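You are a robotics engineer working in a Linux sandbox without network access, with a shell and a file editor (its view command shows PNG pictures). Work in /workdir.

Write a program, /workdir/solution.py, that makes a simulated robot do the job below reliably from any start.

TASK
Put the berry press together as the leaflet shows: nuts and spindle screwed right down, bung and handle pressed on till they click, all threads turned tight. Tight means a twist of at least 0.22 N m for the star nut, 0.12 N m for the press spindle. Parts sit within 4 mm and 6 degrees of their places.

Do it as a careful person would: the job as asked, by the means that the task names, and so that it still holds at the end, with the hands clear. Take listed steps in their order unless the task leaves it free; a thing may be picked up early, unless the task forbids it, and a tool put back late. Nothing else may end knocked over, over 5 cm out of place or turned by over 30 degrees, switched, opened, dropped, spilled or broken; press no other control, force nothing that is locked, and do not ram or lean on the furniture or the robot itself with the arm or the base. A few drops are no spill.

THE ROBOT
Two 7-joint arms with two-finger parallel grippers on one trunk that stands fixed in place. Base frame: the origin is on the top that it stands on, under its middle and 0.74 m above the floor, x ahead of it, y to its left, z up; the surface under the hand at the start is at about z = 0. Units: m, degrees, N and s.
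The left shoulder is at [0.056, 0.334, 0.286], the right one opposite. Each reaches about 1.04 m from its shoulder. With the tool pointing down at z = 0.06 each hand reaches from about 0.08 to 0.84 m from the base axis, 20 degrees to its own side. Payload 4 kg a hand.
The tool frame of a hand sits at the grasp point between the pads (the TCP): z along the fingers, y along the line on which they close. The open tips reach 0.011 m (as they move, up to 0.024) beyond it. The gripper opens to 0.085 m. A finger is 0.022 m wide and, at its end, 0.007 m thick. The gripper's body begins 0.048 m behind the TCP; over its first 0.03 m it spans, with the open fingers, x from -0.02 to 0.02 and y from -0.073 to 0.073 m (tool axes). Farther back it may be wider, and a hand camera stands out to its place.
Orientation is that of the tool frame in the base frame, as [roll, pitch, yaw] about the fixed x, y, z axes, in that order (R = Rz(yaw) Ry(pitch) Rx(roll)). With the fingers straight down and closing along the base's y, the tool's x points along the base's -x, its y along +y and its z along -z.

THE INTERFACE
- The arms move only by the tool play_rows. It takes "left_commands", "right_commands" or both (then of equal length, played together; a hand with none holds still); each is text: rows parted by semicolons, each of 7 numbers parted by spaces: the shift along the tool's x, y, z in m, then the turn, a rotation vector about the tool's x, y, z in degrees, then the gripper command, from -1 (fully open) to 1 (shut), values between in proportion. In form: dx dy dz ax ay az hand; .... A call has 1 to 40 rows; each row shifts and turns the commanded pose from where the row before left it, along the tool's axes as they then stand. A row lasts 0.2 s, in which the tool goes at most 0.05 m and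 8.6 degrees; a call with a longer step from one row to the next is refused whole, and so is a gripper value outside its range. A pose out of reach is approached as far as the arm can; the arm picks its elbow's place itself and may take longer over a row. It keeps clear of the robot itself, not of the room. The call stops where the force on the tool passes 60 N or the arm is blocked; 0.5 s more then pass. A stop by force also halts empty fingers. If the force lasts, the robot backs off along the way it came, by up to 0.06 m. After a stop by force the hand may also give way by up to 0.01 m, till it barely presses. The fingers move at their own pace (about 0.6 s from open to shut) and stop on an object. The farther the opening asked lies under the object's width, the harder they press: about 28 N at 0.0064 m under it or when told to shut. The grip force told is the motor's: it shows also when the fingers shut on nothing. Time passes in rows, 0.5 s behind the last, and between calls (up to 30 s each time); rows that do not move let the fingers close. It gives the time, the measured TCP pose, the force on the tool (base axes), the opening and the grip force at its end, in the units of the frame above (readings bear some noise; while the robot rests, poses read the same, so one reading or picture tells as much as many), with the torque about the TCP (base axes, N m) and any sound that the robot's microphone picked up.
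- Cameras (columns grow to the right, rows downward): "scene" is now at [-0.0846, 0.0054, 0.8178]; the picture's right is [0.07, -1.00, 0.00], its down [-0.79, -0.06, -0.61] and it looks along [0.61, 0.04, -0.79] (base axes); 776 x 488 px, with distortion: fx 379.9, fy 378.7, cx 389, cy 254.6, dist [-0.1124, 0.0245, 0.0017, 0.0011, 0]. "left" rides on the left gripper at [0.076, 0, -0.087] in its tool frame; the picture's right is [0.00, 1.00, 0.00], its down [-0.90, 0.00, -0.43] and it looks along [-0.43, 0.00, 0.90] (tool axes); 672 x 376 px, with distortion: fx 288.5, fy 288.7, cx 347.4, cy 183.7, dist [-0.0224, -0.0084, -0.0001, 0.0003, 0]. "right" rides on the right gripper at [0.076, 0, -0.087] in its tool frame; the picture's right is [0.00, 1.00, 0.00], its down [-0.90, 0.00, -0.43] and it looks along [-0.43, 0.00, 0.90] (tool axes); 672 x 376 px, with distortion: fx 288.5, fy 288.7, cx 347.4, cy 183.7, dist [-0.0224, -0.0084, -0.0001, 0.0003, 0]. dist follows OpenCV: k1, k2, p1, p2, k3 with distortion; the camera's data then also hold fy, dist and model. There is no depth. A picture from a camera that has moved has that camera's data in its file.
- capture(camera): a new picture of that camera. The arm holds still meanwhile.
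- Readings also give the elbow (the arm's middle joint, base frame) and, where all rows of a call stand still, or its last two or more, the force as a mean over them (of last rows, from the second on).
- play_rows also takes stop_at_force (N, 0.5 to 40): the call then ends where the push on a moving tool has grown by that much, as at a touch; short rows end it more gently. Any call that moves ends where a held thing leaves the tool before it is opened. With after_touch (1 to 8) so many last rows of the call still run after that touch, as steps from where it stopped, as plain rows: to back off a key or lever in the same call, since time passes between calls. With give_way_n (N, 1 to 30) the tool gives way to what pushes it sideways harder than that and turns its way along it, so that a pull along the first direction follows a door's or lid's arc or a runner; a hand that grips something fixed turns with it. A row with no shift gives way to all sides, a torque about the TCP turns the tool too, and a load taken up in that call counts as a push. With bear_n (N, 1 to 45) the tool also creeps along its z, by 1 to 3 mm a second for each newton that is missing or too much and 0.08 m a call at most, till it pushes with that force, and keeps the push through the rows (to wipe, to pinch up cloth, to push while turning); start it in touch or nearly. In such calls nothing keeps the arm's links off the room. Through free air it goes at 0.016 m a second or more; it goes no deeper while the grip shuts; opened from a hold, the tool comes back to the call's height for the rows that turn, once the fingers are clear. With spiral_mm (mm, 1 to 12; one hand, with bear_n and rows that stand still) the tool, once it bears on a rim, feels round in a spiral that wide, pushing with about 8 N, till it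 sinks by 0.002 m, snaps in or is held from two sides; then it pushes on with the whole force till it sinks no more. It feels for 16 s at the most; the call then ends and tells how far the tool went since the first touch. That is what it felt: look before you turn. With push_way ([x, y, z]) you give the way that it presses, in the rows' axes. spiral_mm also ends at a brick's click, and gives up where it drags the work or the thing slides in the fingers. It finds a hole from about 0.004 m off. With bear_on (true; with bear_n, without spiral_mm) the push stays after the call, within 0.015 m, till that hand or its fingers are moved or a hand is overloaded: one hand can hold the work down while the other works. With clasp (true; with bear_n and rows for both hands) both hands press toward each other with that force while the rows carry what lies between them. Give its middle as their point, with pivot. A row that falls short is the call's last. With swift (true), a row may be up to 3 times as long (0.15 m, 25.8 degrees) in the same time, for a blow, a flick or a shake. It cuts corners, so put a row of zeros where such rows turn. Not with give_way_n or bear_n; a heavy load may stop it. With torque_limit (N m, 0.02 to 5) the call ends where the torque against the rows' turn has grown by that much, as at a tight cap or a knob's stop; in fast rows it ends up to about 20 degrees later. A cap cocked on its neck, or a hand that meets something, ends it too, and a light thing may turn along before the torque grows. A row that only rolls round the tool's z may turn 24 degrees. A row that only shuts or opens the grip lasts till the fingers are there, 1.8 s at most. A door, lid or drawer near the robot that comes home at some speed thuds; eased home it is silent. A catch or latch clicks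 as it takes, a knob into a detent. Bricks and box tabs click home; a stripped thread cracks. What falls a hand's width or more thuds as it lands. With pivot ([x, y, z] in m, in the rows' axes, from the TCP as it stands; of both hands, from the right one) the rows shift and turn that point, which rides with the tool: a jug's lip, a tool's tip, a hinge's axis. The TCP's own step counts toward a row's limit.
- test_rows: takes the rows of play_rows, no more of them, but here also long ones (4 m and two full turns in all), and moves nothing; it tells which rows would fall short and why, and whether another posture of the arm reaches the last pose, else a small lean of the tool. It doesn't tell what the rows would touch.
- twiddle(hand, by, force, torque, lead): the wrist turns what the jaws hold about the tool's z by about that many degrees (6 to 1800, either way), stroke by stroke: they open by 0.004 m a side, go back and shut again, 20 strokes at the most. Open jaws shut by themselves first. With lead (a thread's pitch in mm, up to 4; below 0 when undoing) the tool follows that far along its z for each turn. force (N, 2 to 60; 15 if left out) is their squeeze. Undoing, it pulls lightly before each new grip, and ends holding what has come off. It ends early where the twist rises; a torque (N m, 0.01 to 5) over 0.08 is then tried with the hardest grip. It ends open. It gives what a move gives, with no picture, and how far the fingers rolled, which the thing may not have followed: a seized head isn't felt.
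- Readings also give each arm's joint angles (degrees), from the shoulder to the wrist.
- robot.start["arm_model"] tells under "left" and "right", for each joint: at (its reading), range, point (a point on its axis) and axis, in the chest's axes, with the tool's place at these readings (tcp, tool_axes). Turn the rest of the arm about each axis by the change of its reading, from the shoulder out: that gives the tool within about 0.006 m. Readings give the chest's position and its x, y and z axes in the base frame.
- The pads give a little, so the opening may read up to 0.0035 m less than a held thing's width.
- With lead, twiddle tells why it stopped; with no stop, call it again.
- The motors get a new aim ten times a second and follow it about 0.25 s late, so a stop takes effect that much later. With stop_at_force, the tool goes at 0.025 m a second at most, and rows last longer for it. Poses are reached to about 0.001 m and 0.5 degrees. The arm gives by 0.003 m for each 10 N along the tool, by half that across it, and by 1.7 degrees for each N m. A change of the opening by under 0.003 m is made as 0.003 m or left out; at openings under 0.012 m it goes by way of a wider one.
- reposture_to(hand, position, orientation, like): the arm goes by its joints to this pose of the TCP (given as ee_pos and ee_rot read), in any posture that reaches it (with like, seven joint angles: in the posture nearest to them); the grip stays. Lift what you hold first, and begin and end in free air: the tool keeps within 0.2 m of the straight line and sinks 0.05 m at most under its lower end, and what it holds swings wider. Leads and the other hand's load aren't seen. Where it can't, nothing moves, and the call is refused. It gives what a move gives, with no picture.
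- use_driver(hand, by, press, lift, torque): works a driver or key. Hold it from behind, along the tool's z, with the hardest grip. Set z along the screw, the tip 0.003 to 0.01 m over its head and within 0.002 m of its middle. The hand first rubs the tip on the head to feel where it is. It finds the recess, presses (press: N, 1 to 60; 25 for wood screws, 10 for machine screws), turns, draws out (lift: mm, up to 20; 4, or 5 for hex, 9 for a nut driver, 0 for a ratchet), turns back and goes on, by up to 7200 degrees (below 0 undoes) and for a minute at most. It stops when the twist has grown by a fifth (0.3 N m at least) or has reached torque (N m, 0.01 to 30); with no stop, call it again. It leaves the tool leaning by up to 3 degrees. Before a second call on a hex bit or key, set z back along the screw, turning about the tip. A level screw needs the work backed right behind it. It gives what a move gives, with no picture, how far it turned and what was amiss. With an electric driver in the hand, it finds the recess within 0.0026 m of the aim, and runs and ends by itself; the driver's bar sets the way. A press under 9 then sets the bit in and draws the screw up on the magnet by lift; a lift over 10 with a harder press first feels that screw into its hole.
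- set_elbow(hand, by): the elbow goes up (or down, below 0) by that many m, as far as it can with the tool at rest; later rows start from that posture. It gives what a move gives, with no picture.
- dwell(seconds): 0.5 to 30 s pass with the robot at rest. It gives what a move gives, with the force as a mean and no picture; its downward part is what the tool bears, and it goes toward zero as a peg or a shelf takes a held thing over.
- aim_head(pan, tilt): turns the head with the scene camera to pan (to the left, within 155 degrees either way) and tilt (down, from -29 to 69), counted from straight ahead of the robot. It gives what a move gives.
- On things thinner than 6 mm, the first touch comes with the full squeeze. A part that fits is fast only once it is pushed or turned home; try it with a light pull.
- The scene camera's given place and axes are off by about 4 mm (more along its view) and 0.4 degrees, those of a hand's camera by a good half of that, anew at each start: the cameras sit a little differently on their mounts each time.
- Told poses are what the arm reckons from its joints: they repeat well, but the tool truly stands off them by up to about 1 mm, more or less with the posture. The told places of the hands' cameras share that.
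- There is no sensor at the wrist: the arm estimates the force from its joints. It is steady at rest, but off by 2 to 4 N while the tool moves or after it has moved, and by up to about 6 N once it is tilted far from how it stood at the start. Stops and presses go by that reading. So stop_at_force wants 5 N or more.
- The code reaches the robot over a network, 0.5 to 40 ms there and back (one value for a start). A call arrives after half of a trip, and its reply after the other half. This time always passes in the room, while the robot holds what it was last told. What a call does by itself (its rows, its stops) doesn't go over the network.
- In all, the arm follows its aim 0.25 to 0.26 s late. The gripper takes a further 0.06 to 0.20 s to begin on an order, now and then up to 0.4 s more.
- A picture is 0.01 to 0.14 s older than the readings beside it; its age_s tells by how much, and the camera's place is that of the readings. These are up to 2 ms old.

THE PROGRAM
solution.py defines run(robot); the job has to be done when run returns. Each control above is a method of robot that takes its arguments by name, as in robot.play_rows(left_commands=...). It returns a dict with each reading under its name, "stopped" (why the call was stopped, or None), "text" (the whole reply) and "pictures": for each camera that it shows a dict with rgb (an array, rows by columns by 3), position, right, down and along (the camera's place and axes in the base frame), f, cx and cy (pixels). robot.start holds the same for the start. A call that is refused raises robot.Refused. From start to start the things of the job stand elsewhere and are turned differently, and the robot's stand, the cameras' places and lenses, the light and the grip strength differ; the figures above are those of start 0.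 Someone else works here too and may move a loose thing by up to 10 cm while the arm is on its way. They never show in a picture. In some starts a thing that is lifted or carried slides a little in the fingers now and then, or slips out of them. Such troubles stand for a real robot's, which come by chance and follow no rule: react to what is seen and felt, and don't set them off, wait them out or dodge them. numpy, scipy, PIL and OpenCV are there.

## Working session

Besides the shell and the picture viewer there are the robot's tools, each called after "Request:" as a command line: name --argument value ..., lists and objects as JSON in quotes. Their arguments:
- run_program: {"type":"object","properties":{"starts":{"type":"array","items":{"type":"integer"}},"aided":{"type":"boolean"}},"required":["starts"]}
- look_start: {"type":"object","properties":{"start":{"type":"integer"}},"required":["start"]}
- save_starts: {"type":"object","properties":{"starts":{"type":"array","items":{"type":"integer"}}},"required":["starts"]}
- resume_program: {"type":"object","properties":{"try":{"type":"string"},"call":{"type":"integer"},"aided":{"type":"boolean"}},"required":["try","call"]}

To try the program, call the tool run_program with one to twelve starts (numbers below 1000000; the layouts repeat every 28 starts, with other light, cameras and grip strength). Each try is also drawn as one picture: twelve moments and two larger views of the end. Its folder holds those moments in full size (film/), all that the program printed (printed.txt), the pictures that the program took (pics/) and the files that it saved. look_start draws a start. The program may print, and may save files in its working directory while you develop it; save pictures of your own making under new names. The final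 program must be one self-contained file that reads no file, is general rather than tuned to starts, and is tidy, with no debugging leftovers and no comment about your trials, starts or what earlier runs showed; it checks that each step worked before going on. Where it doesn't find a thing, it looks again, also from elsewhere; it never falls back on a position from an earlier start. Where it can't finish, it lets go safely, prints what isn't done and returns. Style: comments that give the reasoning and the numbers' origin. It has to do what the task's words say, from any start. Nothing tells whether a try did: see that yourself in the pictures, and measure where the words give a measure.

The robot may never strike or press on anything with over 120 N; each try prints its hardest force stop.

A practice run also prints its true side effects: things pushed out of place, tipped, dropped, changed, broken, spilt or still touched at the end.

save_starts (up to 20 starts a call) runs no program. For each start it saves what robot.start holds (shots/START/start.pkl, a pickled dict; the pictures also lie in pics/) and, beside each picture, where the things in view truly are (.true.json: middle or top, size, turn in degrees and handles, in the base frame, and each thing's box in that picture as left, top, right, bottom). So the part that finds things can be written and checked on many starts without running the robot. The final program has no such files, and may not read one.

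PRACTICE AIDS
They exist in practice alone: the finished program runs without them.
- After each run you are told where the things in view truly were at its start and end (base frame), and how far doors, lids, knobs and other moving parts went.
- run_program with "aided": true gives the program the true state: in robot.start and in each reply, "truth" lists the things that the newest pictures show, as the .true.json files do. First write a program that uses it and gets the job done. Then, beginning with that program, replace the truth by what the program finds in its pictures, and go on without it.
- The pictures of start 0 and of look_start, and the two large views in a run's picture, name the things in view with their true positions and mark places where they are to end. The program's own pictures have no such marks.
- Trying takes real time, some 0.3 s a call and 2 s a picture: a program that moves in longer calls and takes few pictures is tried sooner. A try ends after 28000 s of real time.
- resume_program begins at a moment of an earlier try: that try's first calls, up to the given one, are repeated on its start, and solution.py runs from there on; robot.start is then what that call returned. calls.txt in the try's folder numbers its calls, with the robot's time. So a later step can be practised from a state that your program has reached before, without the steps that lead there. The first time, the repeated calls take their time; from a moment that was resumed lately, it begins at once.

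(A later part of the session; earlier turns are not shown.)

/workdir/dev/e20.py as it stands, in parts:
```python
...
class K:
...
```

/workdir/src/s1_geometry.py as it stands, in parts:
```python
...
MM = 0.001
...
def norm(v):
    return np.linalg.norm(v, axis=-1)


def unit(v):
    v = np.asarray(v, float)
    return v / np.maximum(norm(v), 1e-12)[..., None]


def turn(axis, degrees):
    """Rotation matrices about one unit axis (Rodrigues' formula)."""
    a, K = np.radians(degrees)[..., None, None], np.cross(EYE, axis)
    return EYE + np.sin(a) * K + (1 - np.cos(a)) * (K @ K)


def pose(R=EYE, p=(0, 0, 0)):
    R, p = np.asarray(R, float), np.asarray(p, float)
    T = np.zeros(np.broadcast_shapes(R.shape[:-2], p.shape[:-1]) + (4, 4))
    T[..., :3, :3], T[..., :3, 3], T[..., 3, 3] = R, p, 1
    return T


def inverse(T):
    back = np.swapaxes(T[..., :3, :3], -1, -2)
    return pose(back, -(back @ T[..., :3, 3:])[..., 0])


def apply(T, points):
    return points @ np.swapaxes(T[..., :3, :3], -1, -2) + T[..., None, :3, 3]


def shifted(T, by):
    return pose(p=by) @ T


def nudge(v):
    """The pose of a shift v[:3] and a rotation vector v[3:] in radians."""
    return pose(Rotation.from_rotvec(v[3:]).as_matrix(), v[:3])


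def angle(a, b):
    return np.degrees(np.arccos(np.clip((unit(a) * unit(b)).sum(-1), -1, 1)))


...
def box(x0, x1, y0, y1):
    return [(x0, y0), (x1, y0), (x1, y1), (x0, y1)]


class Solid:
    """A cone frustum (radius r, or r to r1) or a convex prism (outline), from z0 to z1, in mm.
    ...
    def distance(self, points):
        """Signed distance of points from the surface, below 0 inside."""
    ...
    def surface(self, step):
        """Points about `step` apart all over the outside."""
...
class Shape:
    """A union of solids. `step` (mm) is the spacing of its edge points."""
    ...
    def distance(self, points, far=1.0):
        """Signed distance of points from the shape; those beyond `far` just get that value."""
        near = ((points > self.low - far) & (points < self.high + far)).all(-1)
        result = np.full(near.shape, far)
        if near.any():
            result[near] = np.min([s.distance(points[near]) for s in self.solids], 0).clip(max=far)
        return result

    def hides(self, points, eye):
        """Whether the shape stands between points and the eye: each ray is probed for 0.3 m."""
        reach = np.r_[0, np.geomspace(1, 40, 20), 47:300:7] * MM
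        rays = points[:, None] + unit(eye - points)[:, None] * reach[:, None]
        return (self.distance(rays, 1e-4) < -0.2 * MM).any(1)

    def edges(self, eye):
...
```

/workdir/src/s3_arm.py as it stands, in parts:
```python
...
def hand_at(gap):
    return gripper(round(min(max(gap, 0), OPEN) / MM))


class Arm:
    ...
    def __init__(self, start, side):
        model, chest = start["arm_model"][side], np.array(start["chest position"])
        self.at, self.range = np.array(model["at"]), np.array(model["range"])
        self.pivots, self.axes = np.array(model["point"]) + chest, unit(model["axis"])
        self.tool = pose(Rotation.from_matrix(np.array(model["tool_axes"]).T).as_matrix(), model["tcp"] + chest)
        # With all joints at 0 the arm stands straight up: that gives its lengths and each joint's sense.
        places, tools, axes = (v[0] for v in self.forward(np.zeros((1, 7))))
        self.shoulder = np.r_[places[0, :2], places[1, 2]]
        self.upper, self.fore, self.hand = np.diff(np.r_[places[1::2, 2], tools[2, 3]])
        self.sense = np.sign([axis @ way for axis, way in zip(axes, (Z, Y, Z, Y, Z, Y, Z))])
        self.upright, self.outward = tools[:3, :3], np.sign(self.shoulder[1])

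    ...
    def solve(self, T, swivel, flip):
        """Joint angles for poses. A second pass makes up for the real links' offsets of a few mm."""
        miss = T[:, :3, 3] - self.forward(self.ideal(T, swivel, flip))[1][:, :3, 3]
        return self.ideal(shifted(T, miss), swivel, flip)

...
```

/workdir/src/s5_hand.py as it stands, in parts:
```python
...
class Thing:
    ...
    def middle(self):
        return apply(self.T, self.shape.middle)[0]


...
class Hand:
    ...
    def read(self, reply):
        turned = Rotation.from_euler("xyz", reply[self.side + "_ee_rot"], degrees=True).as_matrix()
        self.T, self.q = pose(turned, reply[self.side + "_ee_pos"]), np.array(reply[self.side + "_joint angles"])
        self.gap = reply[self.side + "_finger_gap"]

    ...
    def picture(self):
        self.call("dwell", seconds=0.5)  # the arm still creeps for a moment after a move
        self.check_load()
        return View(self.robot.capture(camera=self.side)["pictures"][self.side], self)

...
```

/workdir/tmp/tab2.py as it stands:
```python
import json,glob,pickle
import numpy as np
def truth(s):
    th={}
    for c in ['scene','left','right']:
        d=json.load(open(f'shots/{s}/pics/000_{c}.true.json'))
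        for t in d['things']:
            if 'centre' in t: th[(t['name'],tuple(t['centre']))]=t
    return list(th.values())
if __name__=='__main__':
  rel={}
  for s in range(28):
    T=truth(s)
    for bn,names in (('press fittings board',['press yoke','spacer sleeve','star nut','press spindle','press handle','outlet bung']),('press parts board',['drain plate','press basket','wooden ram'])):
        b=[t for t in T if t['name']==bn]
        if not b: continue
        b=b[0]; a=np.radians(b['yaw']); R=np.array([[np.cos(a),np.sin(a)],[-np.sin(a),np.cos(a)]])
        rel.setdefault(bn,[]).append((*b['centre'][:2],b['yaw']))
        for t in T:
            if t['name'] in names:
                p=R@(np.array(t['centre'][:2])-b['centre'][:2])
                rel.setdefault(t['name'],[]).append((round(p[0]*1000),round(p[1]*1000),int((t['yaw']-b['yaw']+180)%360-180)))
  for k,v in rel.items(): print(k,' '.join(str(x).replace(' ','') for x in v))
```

```bash
cd /workdir; python3 - <<'EOF'
import sys; sys.path.insert(0,'tmp')
from tab2 import truth
for s in range(28):
    print(s,[(t['name'].split()[-1],t['centre'][2],t['tilt']) for t in truth(s) if t['name'] in('outlet bung','press spindle') or ('tilt' in t and t['tilt']>1 and 'shirt' not in t['name'])])
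EOF
cat > src/s2_parts.py <<'EOF'


# ---------------------------------------------------------------------------------------------------
# The things. Each is drawn as it sits in the finished press, with its origin in the middle of its
# underside. The sizes are measured from close pictures.

ACROSS = np.c_[Y, Z, X]  # axes of a solid that is drawn in the y-z plane and runs along x
ROUND = turn(Z, np.arange(0, 360, 10))
HALF_TURN = turn(Z, (0, 180))


class Kind:
    """What is known of a sort of thing beforehand.

    spins: the turns about its z that leave it unchanged; reversible: it may also be turned end over end.
    rests: the tilts about its x at which it can lie. grain: the spacing, in mm, of the places tried in a search.
    """

    def __init__(self, solids, spins=EYE[None], reversible=False, rests=(0,), grain=3, step=2, colour=None):
        self.shape, self.spins, self.colour, self.grain = Shape(solids, step), spins, colour, grain * MM
        self.reversible, self.rests = reversible, rests
        self.symmetries = pose(spins)
        if reversible:
            self.symmetries = np.r_[self.symmetries, self.symmetries @ pose(turn(X, 180), Z * self.shape.high[2])]
        painted = [s for s in solids if s.colour == colour]
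        self.painted = np.concatenate([s.surface(self.shape.size / 25) for s in painted])

    def lying(self, R):
        """The poses with rotations R that have the middle over the origin and the lowest point at z = 0."""
        shift = -(R @ self.shape.middle)
        shift[..., 2] = -(R[..., 2, :] @ self.shape.points.T).min(-1)
        return pose(R, shift)

    @functools.cached_property
    def attitudes(self):
        """Every rest at every heading, so close that the ends move by two grains; those that look alike once."""
        headings = turn(Z, np.linspace(0, 360, 4 * math.ceil(np.pi * self.shape.size / self.grain / 8), endpoint=False))
        kept = np.zeros((0, 3, 3))
        for R in (headings @ turn(X, self.rests)[:, None]).reshape(-1, 3, 3):
            if len(self.spins) == len(ROUND):
                alike = angle((R @ self.symmetries[:, :3, 2:3])[:, None, :, 0], kept[:, :, 2]) < 1
            else:
                alike = np.einsum("sij,kij->sk", R @ self.symmetries[:, :3, :3], kept) > 2.9997
            if not alike.any():
                kept = np.r_[kept, R[None]]
        return self.lying(kept)


def star(radius, width):
    """The nut's six lobes, as three crossed bars with cut corners."""
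    bar = [(-width, 14), (-3, radius), (3, radius), (width, 14)]
    return [Solid(8, 22, outline=bar + [(-x, -y) for x, y in bar], axes=turn(Z, a), bore=4.6, colour="grey")
            for a in (30, 90, 150)]


ROD = 0.085  # the rods stand this far to either side of the tub's middle
OUTLET = np.array([0, -0.077, 0])
BASE = Kind([Solid(0, 18, outline=[(107, 71), (-107, 71), (-107, -50), (-30, -94), (30, -94), (107, -50)], colour="red"),
             Solid(18, 42, 65, bore=61), Solid(18, 22, 61, rims=(), sides=False),
             Solid(18, 42, 13, bore=6.2, at=OUTLET / MM),
             *(Solid(18, 177, 5, at=(side * ROD / MM, 0, 0)) for side in (1, -1))], grain=8, step=4, colour="red")
BOARD = Kind([Solid(0, 9, outline=box(-150, 150, -145, 145), colour="green")], HALF_TURN, grain=12, step=10, colour="green")
LEAFLET = Kind([Solid(-210, 210, outline=[(-93, 5), (-89, 3), (61, 263), (57, 265)], axes=ACROSS, colour="grey"),
                Solid(0, 5, outline=box(-210, 210, -96, 96), colour="grey"),
                Solid(-130, 130, outline=[(-85, 5), (60, 5), (45, 225)], axes=ACROSS, rims=(), sides=False)],
               grain=14, step=12, colour="grey")
TALL_HOLDER = Kind([Solid(0, 30, 15, bore=6.5, colour="wood")], ROUND, colour="wood")
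LOW_HOLDER = Kind([Solid(0, 13, 13, bore=6.5, colour="wood")], ROUND, colour="wood")

BUNG = Kind([Solid(0, 14, 5.2, 6, colour="yellow"), Solid(14, 17, 9.5, colour="yellow"), Solid(17, 36, 8, colour="yellow")],
            ROUND, rests=(0, 94, 180), grain=2.5, step=1.5, colour="yellow")
PLATE = Kind([Solid(0, 6, 58, colour="grey"), Solid(6, 10, 42, 39.6, colour="grey"), Solid(10, 30, 11, colour="grey")],
             ROUND, rests=(0, 153), grain=5, step=3, colour="grey")
BASKET = Kind([Solid(0, 85, 50.8, bore=43.2, colour="wood")], ROUND, reversible=True, rests=(0, 90), grain=5, step=3,
              colour="wood")
RAM = Kind([Solid(0, 10, 41.5, colour="wood"), Solid(10, 91, 12, colour="wood")], ROUND, rests=(0, 110), grain=4, step=3,
           colour="wood")
SLEEVE = Kind([Solid(0, 132, 9.5, bore=5.4)], ROUND, reversible=True, rests=(0, 90))
YOKE = Kind([Solid(0, 16, outline=box(-102, 102, -15, 15), colour="red"), Solid(16, 22, 13, bore=6.5)],
            HALF_TURN, rests=(0, 90, 180), grain=5, step=3, colour="red")
NUT = Kind([Solid(0, 8, 9.5, bore=4.6, colour="grey"), Solid(8, 22, 16.3, bore=4.6, colour="grey")], ROUND,
           rests=(0, 52, 90, 180), step=1.5, colour="grey")
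SPINDLE = Kind([Solid(0, 60, 6, colour="grey"), Solid(60, 76, 15, colour="grey"), Solid(76, 92, 5, colour="grey")],
               ROUND, rests=(0, 82), step=1.5, colour="grey")
HANDLE = Kind([Solid(0, 14, 12, bore=5.5, rims=(0,), colour="grey"), Solid(14, 24, 12, rims=(1,), colour="grey"),
               *(Solid(a, b, r, at=(0, 0, 14), axes=ACROSS, rims=rims, colour="grey")
                 for a, b, r, rims in ((-38, 38, 5, ()), (-52, -38, 8, (0, 1)), (38, 52, 8, (0, 1))))],
              HALF_TURN, rests=(0, 45, 90, 135, 180), grain=4, step=1.5, colour="grey")
EOF
sed -i '/^ACROSS = /d' src/s3_arm.py
cat > src/s4_vision.py <<'EOF'


# ---------------------------------------------------------------------------------------------------
# Seeing.

# Paints as (ln R/G, ln B/G), which doesn't change with the brightness. Glare turns red into pink.
PAINTS = {"green": [(0.0, -0.2)], "grey": [(0.11, -0.11)], "wood": [(0.24, -0.36), (0.38, -0.46), (0.5, -0.6)],
          "red": [(0.33, -0.1), (0.6, -0.13), (1.0, -0.2)], "yellow": [(0.33, -0.9), (0.37, -1.3)]}


def sample(image, uv):
    """The image's values at pixel places, interpolated; 0 outside."""
    places = uv.reshape(-1, 2).astype(np.float32)
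    rows = np.resize(places, (len(places) // 1024 + 1, 1024, 2))  # remap takes no more than 32767 rows
    values = cv2.remap(image, rows, None, cv2.INTER_LINEAR)
    return values.reshape((-1,) + image.shape[2:])[:len(places)].reshape(uv.shape[:-1] + image.shape[2:])


class View:
    """One picture, freed of its lens distortion, and where it was taken."""

    def __init__(self, picture, hand=None):
        self.K = np.array([[picture["f"], 0, picture["cx"]], [0, picture["fy"], picture["cy"]], [0, 0, 1]])
        size = picture["rgb"].shape[1::-1]
        maps = cv2.initUndistortRectifyMap(self.K, np.array(picture["dist"], float), None, self.K, size, cv2.CV_32FC1)
        self.rgb = cv2.remap(picture["rgb"], *maps, cv2.INTER_CUBIC, borderMode=cv2.BORDER_REPLICATE)
        self.hand, self.own, self.cache = hand, [], {}
        self.free = np.zeros(size[::-1], np.uint8)  # the pixels that aren't taken up by the hand itself
        self.free[2:-2, 2:-2] = 1
        if hand is None:
            axes = Rotation.from_matrix(np.c_[picture["right"], picture["down"], picture["along"]])
            self.tool = pose(axes.as_matrix(), picture["position"])
            return
        self.tool = hand.T
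        self.own = [(shape, hand.T) for shape in hand_at(hand.gap)]
        for solid in (s for shape, _ in self.own for s in shape.solids):
            local = apply(inverse(hand.mount), solid.surface(0.02))
            if local[:, 2].min() > 0.01:
                cv2.fillConvexPoly(self.free, cv2.convexHull(self.pixels(local).astype(np.int32)), 0)
        self.free = cv2.erode(self.free, np.ones((5, 5), np.uint8))

    @property
    def T(self):
        return self.tool @ self.hand.mount if self.hand else self.tool

    def pixels(self, local):
        """Where points given in the camera's frame show."""
        return local[..., :2] / np.maximum(local[..., 2:], 1e-3) * self.K.diagonal()[:2] + self.K[:2, 2]

    def project(self, points):
        return self.pixels(apply(inverse(self.T), points))

    def across(self, local, directions):
        """Unit vectors in the picture at right angles to edges given in the camera's frame."""
        return unit(self.pixels(local + 1e-4 * directions) - self.pixels(local))[..., ::-1] * (-1, 1)

    def cached(self, key, make):
        if key not in self.cache:
            self.cache[key] = make()
        return self.cache[key]

    @property
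    def tone(self):
        """The picture with its shadows lifted a little, since the fingers and several parts are black."""
        return self.cached("tone", lambda: cv2.GaussianBlur(255 * (self.rgb / np.float32(255)) ** 0.7, (0, 0), 0.6))

    def grain(self, blur):
        """Per pixel (cos 2a, sin 2a, free) of the gradient's direction a, fading to 0 where there is no edge."""
        def make():
            dx, dy = (cv2.Sobel(self.tone, cv2.CV_32F, *order) / 8 for order in ((1, 0), (0, 1)))
            xx, yy, xy = (cv2.GaussianBlur((a * b).sum(2), (0, 0), blur) for a, b in ((dx, dx), (dy, dy), (dx, dy)))
            total = xx + yy + 25 / math.sqrt(blur)  # the picture's noise gives about a fifth of this
            return np.dstack([(xx - yy) / total, 2 * xy / total, np.ones_like(xx)]) * self.free[..., None]
        return self.cached(("grain", blur), make)

    def paint(self, colour):
        """Per pixel, how likely it has that paint."""
        def make():
            logs = np.log(cv2.GaussianBlur(self.rgb.astype(np.float32), (0, 0), 0.8) + 2)
            u, v = logs[..., 0] - logs[..., 1], logs[..., 2] - logs[..., 1]
            odds = {name: sum(((u - a) ** 2 + (v - b) ** 2 + 0.004) ** -3 for a, b in shades)
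                    for name, shades in PAINTS.items()}
            return odds[colour] / sum(odds.values()) * self.free
        return self.cached(colour, make)

    def nearest_edges(self, uv, across, reach):
        """For each place, how far along `across` the likeliest edge lies (px), and a weight for it."""
        offsets = np.arange(-2 * reach - 2, 2 * reach + 3) / 2
        along = across[:, ::-1] * (-1, 1)
        strips = (uv[:, None, None] + across[:, None, None] * offsets[:, None, None]
                  + along[:, None, None] * np.array([-1.5, -0.5, 0.5, 1.5])[:, None])
        profile = sample(self.tone, strips).mean(2)
        slope = norm(profile[:, 2:] - profile[:, :-2])
        before, here, after = slope[:, :-2], slope[:, 1:-1], slope[:, 2:]
        merit = (here >= before) * (here > after) * here / (here + 15) * np.exp(-0.5 * (offsets[2:-2] / (0.6 * reach)) ** 2)
        best = np.arange(len(uv)), merit.argmax(1)
        before, here, after = before[best], here[best], after[best]
        vertex = np.clip(0.25 * (before - after) / np.minimum(before - 2 * here + after, -1e-6), -0.25, 0.25)
        return offsets[2:-2][best[1]] + vertex, (merit[best] > 0) * here ** 2 / (here ** 2 + 100)

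    def edges(self, shape, T, others=()):
        """The edges of a shape at pose T that this picture shows, in the shape's frame."""
        points, directions = shape.edges(apply(inverse(T), self.T[:3, 3])[0])
        uv = self.project(apply(T, points))
        shown = ((uv > 6) & (uv < np.subtract(self.free.shape[::-1], 7))).all(1)
        for other, at in [*self.own, *others]:
            local = inverse(at)
            shown[shown] = ~other.hides(apply(local @ T, points[shown]), apply(local, self.T[:3, 3])[0], 1.0 * MM)
        return points[shown], directions[shown]


def align(sights, spread, start=np.zeros(6), reaches=(6, 4, 3, 2, 2)):
    """The small shift and turn (see nudge) that lays model edges on those of the pictures.

    A sight is (view, A, points, directions), where A takes the nudged points into the camera's frame.
    `spread` is the error expected beforehand in each of the six. Edges are sought ever closer (`reaches`, px).
    """
    v = np.array(start, float)
    for reach in reaches:
        rows, wanted, weights = [np.zeros((0, 6))], [[]], [[]]
        for view, A, points, directions in (s for s in sights if len(s[2])):
            moved = apply(nudge(v), points)
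            local = apply(A, moved)
            uv, across = view.pixels(local), view.across(local, directions @ (A @ nudge(v))[:3, :3].T)
            offset, weight = view.nearest_edges(uv, across, reach)
            pull = across * view.K.diagonal()[:2] / local[:, 2:]
            pull = np.c_[pull, -(pull * local[:, :2]).sum(1) / local[:, 2]] @ A[:3, :3]
            rows.append(np.c_[pull, np.cross(moved - v[:3], pull)])
            wanted.append(offset)
            weights.append(weight / 4)  # neighbouring points share their errors
        J, wanted, weights = map(np.concatenate, (rows, wanted, weights))
        change = np.zeros(6)
        for scale in (1.0, 0.4, 0.3, 0.3):  # Cauchy weights leave out stray edges
            w = weights / (1 + ((wanted - J @ change) / (scale * reach)) ** 2)
            change = np.linalg.solve(J.T * w @ J + np.diag(spread ** -2.0), J.T * w @ wanted - v / spread ** 2)
        v += change
    return v


def spread_of(shift_mm, turn_degrees):
    return np.r_[np.broadcast_to(shift_mm, 3) * MM, np.radians(np.broadcast_to(turn_degrees, 3))]


def refine(shape, T, views, spread, others=(), reaches=(6, 4, 3, 2, 2), frame=None):
    """The pose near T that fits the pictures best. `spread` counts in `frame`, else level about the shape's middle."""
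    frame = pose(p=apply(T, shape.middle)[0]) if frame is None else frame
    inner, sights = inverse(frame) @ T, []
    for view in views:
        points, directions = view.edges(shape, T, others)
        sights.append((view, inverse(view.T) @ frame, apply(inner, points), directions @ inner[:3, :3].T))
    return frame @ nudge(align(sights, spread, reaches=reaches)) @ inner


def agreement(grain, across):
    """1 where the picture has an edge that runs as the model's does, 0 on plain or cluttered ground."""
    return grain[..., 0] * (across[..., 0] ** 2 - across[..., 1] ** 2) + grain[..., 1] * 2 * across.prod(-1)


def support(kind, T, views, others=()):
    """How well the pictures bear out a thing at pose T, from about 0 to 1."""
    total, count, paint = 0.0, 0, []
    for view in views:
        points, directions = view.edges(kind.shape, T, others)
        if len(points):
            A = inverse(view.T) @ T
            local = apply(A, points)
            uv, across = view.pixels(local), view.across(local, directions @ A[:3, :3].T)
            offset, _ = view.nearest_edges(uv, across, 2)
            total += (agreement(sample(view.grain(0.8), uv + across * offset[:, None]), across)
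                      / (1 + (offset / 1.2) ** 4)).sum()
            count += len(points)
            if kind.colour:
                uv = view.project(apply(T, kind.painted))
                paint.append((sample(view.paint(kind.colour), uv).sum(), sample(view.free, uv).sum()))
    painted, seen = np.sum(paint, 0) if paint else (1, 1)
    return total / (count + 20) * min(1.0, 0.3 + 1.4 * painted / max(seen, 1))


# Directions spread evenly over the sphere, about 13 degrees apart, for which outlines are kept.
_height = np.linspace(-0.996, 0.996, 240)
BEARINGS = np.einsum("nij,nj->ni", turn(Z, 137.508 * np.arange(240)), np.outer(np.sqrt(1 - _height ** 2), X) + np.outer(_height, Z))


@functools.lru_cache(None)
def outline(kind, bearing):
    """48 of the edge points that show from one of the BEARINGS, with their directions."""
    edges = np.stack(kind.shape.edges(kind.shape.middle + BEARINGS[bearing] * max(0.35, 2 * kind.shape.size)))
    return edges[:, np.linspace(0, edges.shape[1] - 1, 48).astype(int)]


def candidates(kind, views, spots, count):
    """The poses, a few cm or a turn apart, whose outline fits the pictures best with the thing lying on one of `spots`."""
    shape, attitudes = kind.shape, kind.attitudes
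    if kind.colour:  # only where some of its paint shows in most of the pictures
        paint, seen = 0, 1e-3
        for view in views:
            width = int(0.6 * shape.size * view.K[0, 0] / norm(view.T[:3, 3] - spots.mean(0))) | 1
            uv = view.project(spots + Z * shape.middle.min(initial=0.015, where=shape.middle > 0.001))
            free = sample(view.free, uv)
            paint, seen = paint + (sample(cv2.blur(view.paint(kind.colour), (width, width)), uv) > 0.12) * free, seen + free
        spots = spots[paint / seen > 0.6]
    found = []
    cells = np.floor(spots[:, :2] / max(0.06, 8 * kind.grain))
    for cell in np.unique(cells, axis=0):
        here = spots[(cells == cell).all(1)]
        total, seen = 0, 24.0
        for view in views:
            A = inverse(view.T) @ shifted(attitudes, here.mean(0))
            bearings = (inverse(A)[:, :3, 3] - shape.middle) @ BEARINGS.T
            points, directions = np.stack([outline(kind, b) for b in bearings.argmax(1)], 1)
            local = apply(A, points)
            across = view.across(local, directions @ np.swapaxes(A[:, :3, :3], 1, 2))
            moves = (here - here.mean(0)) @ view.T[:3, :3]
            blur = round(0.6 * kind.grain * view.K[0, 0] / norm(local.mean((0, 1))))
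            grain = sample(view.grain(min(max(blur, 1), 5)), view.pixels(local + moves[:, None, None]))
            total, seen = total + agreement(grain, across).sum(-1), seen + grain[..., 2].sum(-1)
        scores = total / seen
        for i, j in zip(*np.unravel_index(np.argsort(-scores, axis=None)[:300], scores.shape)):
            found.append((scores[i, j], shifted(attitudes[j], here[i])))
    kept = []
    for score, T in sorted(found, key=lambda f: -f[0]):
        if all(apart(kind, T, other) > 3 * kind.grain for other in kept):
            kept.append(T)
            if len(kept) == count:
                break
    return kept


def apart(kind, A, B):
    """How far the thing's corners move between two poses, its symmetries aside."""
    corners = np.array(list(itertools.product(*zip(kind.shape.low, kind.shape.high))))
    return norm(apply(A @ kind.symmetries, corners) - apply(B, corners)).max(1).min()
EOF
python3 - <<'EOF'
s=open('/workdir/src/s1_geometry.py').read()
s=s.replace('''    def hides(self, points, eye):
        """Whether the shape stands between points and the eye: each ray is probed for 0.3 m."""
        reach = np.r_[0, np.geomspace(1, 40, 20), 47:300:7] * MM
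        rays = points[:, None] + unit(eye - points)[:, None] * reach[:, None]
        return (self.distance(rays, 1e-4) < -0.2 * MM).any(1)
''','''    def hides(self, points, eye, margin=-0.2 * MM):
        """Whether the shape, grown by `margin`, stands between points and the eye. Rays are probed for 0.4 m."""
        reach = np.r_[0, np.geomspace(1, 40, 20), 47:400:7] * MM
        reach = np.minimum(reach, norm(eye - points)[:, None] - 0.03)  # the camera's own housing doesn't count
        rays = points[:, None] + unit(eye - points)[:, None] * reach[..., None]
        return (self.distance(rays, 2 * abs(margin)) < margin).any(1)
''')
open('/workdir/src/s1_geometry.py','w').write(s)
EOF
```

```text
0 [('spindle', 0.021, 82), ('bung', 0.018, 93)]
1 [('spindle', 0.021, 82), ('bung', 0.018, 93)]
2 [('spindle', 0.021, 82), ('handle', 0.02, 17), ('bung', 0.018, 93)]
3 [('spindle', 0.021, 80), ('bung', 0.018, 93)]
4 [('spindle', 0.018, 73), ('bung', 0.018, 93)]
5 [('spindle', 0.021, 82), ('bung', 0.018, 93)]
6 [('spindle', 0.012, 82), ('handle', 0.012, 180), ('bung', 0.018, 93)]
7 [('spindle', 0.021, 82), ('handle', 0.02, 18), ('bung', 0.018, 93)]
8 [('spindle', 0.021, 82), ('bung', 0.018, 93)]
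9 [('spindle', 0.021, 82), ('bung', 0.018, 93)]
10 [('plate', 0.024, 9), ('spindle', 0.015, 90), ('bung', 0.018, 93)]
11 [('nut', 0.011, 3), ('spindle', 0.019, 73), ('bung', 0.018, 93)]
12 [('spindle', 0.021, 82), ('bung', 0.028, 0)]
13 [('spindle', 0.019, 73), ('bung', 0.018, 93)]
14 [('spindle', 0.021, 82), ('bung', 0.009, 93)]
15 [('spindle', 0.021, 82), ('bung', 0.018, 93)]
16 [('nut', 0.011, 3), ('spindle', 0.019, 73), ('bung', 0.018, 93)]
17 [('spindle', 0.019, 74), ('handle', 0.013, 3), ('bung', 0.018, 93)]
18 [('spindle', 0.021, 82), ('bung', 0.018, 93)]
19 [('spindle', 0.015, 90), ('handle', 0.012, 180), ('bung', 0.018, 93)]
20 [('spindle', 0.021, 82), ('bung', 0.018, 93)]
21 [('basket', 0.05, 10), ('ram', 0.053, 14), ('nut', 0.016, 90), ('spindle', 0.021, 79), ('bung', 0.018, 93)]
22 [('spindle', 0.021, 82), ('bung', 0.018, 93)]
23 [('spindle', 0.021, 82), ('handle', 0.012, 180), ('bung', 0.018, 93)]
24 [('nut', 0.014, 52), ('spindle', 0.021, 82), ('bung', 0.018, 95)]
25 [('spindle', 0.015, 90), ('handle', 0.018, 16), ('bung', 0.018, 93)]
26 [('spindle', 0.021, 82), ('handle', 0.012, 90), ('bung', 0.018, 96)]
27 [('spindle', 0.021, 82), ('bung', 0.018, 93)]
```

```bash
cd /workdir && ls && ls src tmp dev runs | head -150 && wc -l src/* && cat src/s1_geometry.py
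```

```text
dev
pics
runs
shots
solution.py
src
start0
tmp
dev:
cam.py
e1.py
e10.py
e11.py
e12.py
e13.py
e2.py
e20.py
e3.py
e4.py
e5.py
e6.py
e7.py
e8.py
e9.py
g0.py
lib0.py
lib1.py
lib2.py

runs:
003_start0
004_start0
005_start0
006_start0
007_start0
007_start21
007_start23
008_start0
009_start0
010_start0
011_start0
012_start0
013_start0
014_start0
015_start0
016_start0
017_start0
018_start0
019_start1
019_start2
020_start1
020_start2
020_start21
020_start24
020_start26
020_start6

src:
s1_geometry.py
s2_parts.py
s3_arm.py
s4_vision.py
s5_hand.py

tmp:
a.png
b.png
ba.py
c.png
c2.py
c3.py
col.py
corr0_L.npy
corr0_R.npy
fing.py
fing2.py
fing3.py
fing4.py
leaf.py
m0.png
m12.png
m16.png
m20.png
m24.png
m4.png
m8.png
meas.py
meas2.py
mock.py
mont.py
t1.py
t2.py
t3.py
tab.py
tab2.py
tab3.py
  190 src/s1_geometry.py
   88 src/s2_parts.py
  115 src/s3_arm.py
  232 src/s4_vision.py
  243 src/s5_hand.py
  868 total
"""Puts the berry press together, in the order of its leaflet.

Every thing has a small solid model. The hand cameras place the models by their edges and colours;
grips, handovers and arm paths are then planned against those models. Each step is checked by feel
(depth, snap, twist) and by a picture, and is tried again if it has failed.
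Lengths are metres and angles degrees, except in the models, which are written in millimetres.
"""
import functools
import itertools
import math

import cv2
import numpy as np
from scipy.spatial.transform import Rotation

MM = 0.001
X, Y, Z = EYE = np.eye(3)


# ---------------------------------------------------------------------------------------------------
# Geometry. A pose is a 4 x 4 matrix; most helpers also take stacks of them.

def norm(v):
    return np.linalg.norm(v, axis=-1)


def unit(v):
    v = np.asarray(v, float)
    return v / np.maximum(norm(v), 1e-12)[..., None]


def turn(axis, degrees):
    """Rotation matrices about one unit axis (Rodrigues' formula)."""
    a, K = np.radians(degrees)[..., None, None], np.cross(EYE, axis)
    return EYE + np.sin(a) * K + (1 - np.cos(a)) * (K @ K)


def pose(R=EYE, p=(0, 0, 0)):
    R, p = np.asarray(R, float), np.asarray(p, float)
    T = np.zeros(np.broadcast_shapes(R.shape[:-2], p.shape[:-1]) + (4, 4))
    T[..., :3, :3], T[..., :3, 3], T[..., 3, 3] = R, p, 1
    return T


def inverse(T):
    back = np.swapaxes(T[..., :3, :3], -1, -2)
    return pose(back, -(back @ T[..., :3, 3:])[..., 0])


def apply(T, points):
    return points @ np.swapaxes(T[..., :3, :3], -1, -2) + T[..., None, :3, 3]


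def shifted(T, by):
    return pose(p=by) @ T


def nudge(v):
    """The pose of a shift v[:3] and a rotation vector v[3:] in radians."""
    return pose(Rotation.from_rotvec(v[3:]).as_matrix(), v[:3])


def angle(a, b):
    return np.degrees(np.arccos(np.clip((unit(a) * unit(b)).sum(-1), -1, 1)))


def swing(a, b):
    """The smallest rotation that takes direction a to direction b."""
    axis = np.cross(a, b)
    return turn(unit(axis if norm(axis) > 1e-9 else np.cross(a, (0.6, 0.8, 0))), angle(a, b))


def between(A, B, shares):
    """Poses on the straight line from A to B."""
    way = Rotation.from_matrix(A[:3, :3].T @ B[:3, :3]).as_rotvec()
    return pose(A[:3, :3] @ Rotation.from_rotvec(np.outer(shares, way)).as_matrix(),
                A[:3, 3] + np.outer(shares, B[:3, 3] - A[:3, 3]))


def ring(count):
    a = np.linspace(0, 2 * np.pi, count, endpoint=False)
    return np.c_[np.cos(a), np.sin(a), np.zeros(count)]


def box(x0, x1, y0, y1):
    return [(x0, y0), (x1, y0), (x1, y1), (x0, y1)]


class Solid:
    """A cone frustum (radius r, or r to r1) or a convex prism (outline), from z0 to z1, in mm.

    It may have a round bore; `at` and `axes` place it in its thing. `rims` and `sides` say which of
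    its edges show in a picture, and `colour` names its paint (None: bare steel, which mirrors).
    """

    def __init__(self, z0, z1, r=None, r1=None, outline=None, bore=0, at=(0, 0, 0), axes=EYE,
                 rims=(0, 1), sides=True, colour=None):
        self.z, self.bore, self.T = np.array([z0, z1]) * MM, bore * MM, pose(axes, np.array(at) * MM)
        self.rims, self.sides, self.colour, self.round = rims, sides, colour, outline is None
        if self.round:
            self.r = np.array([r, r1 or r]) * MM
        else:
            self.corners = np.c_[outline, np.zeros(len(outline))] * MM
            self.normals = unit(np.cross(np.roll(self.corners, -1, 0) - self.corners, Z))
            self.normals *= np.sign((self.corners[0] - self.corners.mean(0)) @ self.normals[0])
            self.offsets = (self.normals * self.corners).sum(1)

    def distance(self, points):
        """Signed distance of points from the surface, below 0 inside."""
        p = (points - self.T[:3, 3]) @ self.T[:3, :3]
        z, radius = p[..., 2], np.hypot(p[..., 0], p[..., 1])
        side = radius - np.interp(z, self.z, self.r) if self.round else (p @ self.normals.T - self.offsets).max(-1)
        if self.bore:
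            side = np.maximum(side, self.bore - radius)
        end = np.maximum(self.z[0] - z, z - self.z[1])
        return np.where((side > 0) & (end > 0), np.hypot(side, end), np.maximum(side, end))

    @staticmethod
    def line(a, b, step):
        count = max(1, round(norm(b - a) / step))
        return a + np.outer((np.arange(count) + 0.5) / count, b - a), np.tile(unit(b - a), (count, 1))

    @staticmethod
    def circle(r, z, step):
        spokes = ring(max(12, round(2 * np.pi * r / step)))
        return spokes * r + z * Z, np.cross(Z, spokes)

    def rim(self, z, step):
        if self.round:
            return [self.circle(np.interp(z, self.z, self.r), z, step)]
        corners = self.corners + z * Z
        return [self.line(a, b, step) for a, b in zip(corners, np.roll(corners, -1, 0))]

    def edges(self, eye, step):
        """Points on the rims and on the contour as seen from `eye`, and the edges' directions there."""
        found = [(np.zeros((0, 3)), np.zeros((0, 3)))]
        for z in self.z[list(self.rims)]:
            found += self.rim(z, step) + ([self.circle(self.bore, z, step)] if self.bore else [])
        eye = (eye - self.T[:3, 3]) @ self.T[:3, :3] * (1, 1, 0)
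        if self.sides and self.round and norm(eye) > 1.2 * self.r[0]:
            grazing = math.degrees(math.acos(self.r[0] / norm(eye)))
            for spoke in turn(Z, (-grazing, grazing)) @ unit(eye):
                found.append(self.line(*(np.outer(self.r, spoke) + np.outer(self.z, Z)), step))
        elif self.sides and not self.round:
            facing = self.normals @ eye > self.offsets
            for corner in self.corners[facing != np.roll(facing, 1)]:
                found.append(self.line(*(corner + np.outer(self.z, Z)), step))
        points, directions = map(np.concatenate, zip(*found))
        return apply(self.T, points), directions @ self.T[:3, :3].T

    def surface(self, step):
        """Points about `step` apart all over the outside."""
        layers = []
        for z in np.linspace(*self.z, math.ceil(np.ptp(self.z) / step) + 1):
            layers += [points for points, _ in self.rim(z, step)] + ([] if self.round else [self.corners + z * Z])
        low, high = np.concatenate(layers).min(0), np.concatenate(layers).max(0)
        spans = (np.linspace(a, b, math.ceil((b - a) / step) + 1)[1:-1] for a, b in zip(low[:2], high[:2]))
        ends = apply(self.T, np.array(list(itertools.product(*spans, self.z))).reshape(-1, 3))
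        return np.r_[apply(self.T, np.concatenate(layers)), ends[self.distance(ends) < 1e-6]]


class Shape:
    """A union of solids. `step` (mm) is the spacing of its edge points."""

    def __init__(self, solids, step=2):
        self.solids, self.step = solids, step * MM
        self.points = np.concatenate([s.surface(max(0.006, 2 * self.step)) for s in solids])
        self.low, self.high = self.points.min(0), self.points.max(0)
        self.middle, self.size = (self.low + self.high) / 2, norm(self.high - self.low)

    def distance(self, points, far=1.0):
        """Signed distance of points from the shape; those beyond `far` just get that value."""
        near = ((points > self.low - far) & (points < self.high + far)).all(-1)
        result = np.full(near.shape, far)
        if near.any():
            result[near] = np.min([s.distance(points[near]) for s in self.solids], 0).clip(max=far)
        return result

    def hides(self, points, eye, margin=-0.2 * MM):
        """Whether the shape, grown by `margin`, stands between points and the eye. Rays are probed for 0.4 m."""
        reach = np.r_[0, np.geomspace(1, 40, 20), 47:400:7] * MM
        reach = np.minimum(reach, norm(eye - points)[:, None] - 0.03)  # the camera's own housing doesn't count
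        rays = points[:, None] + unit(eye - points)[:, None] * reach[..., None]
        return (self.distance(rays, 2 * abs(margin)) < margin).any(1)

    def edges(self, eye):
        """The edge points that show from `eye`, and the edges' directions there."""
        points, directions = map(np.concatenate, zip(*[s.edges(eye, self.step) for s in self.solids]))
        shown = ~self.hides(points, eye)
        return points[shown], directions[shown]
```

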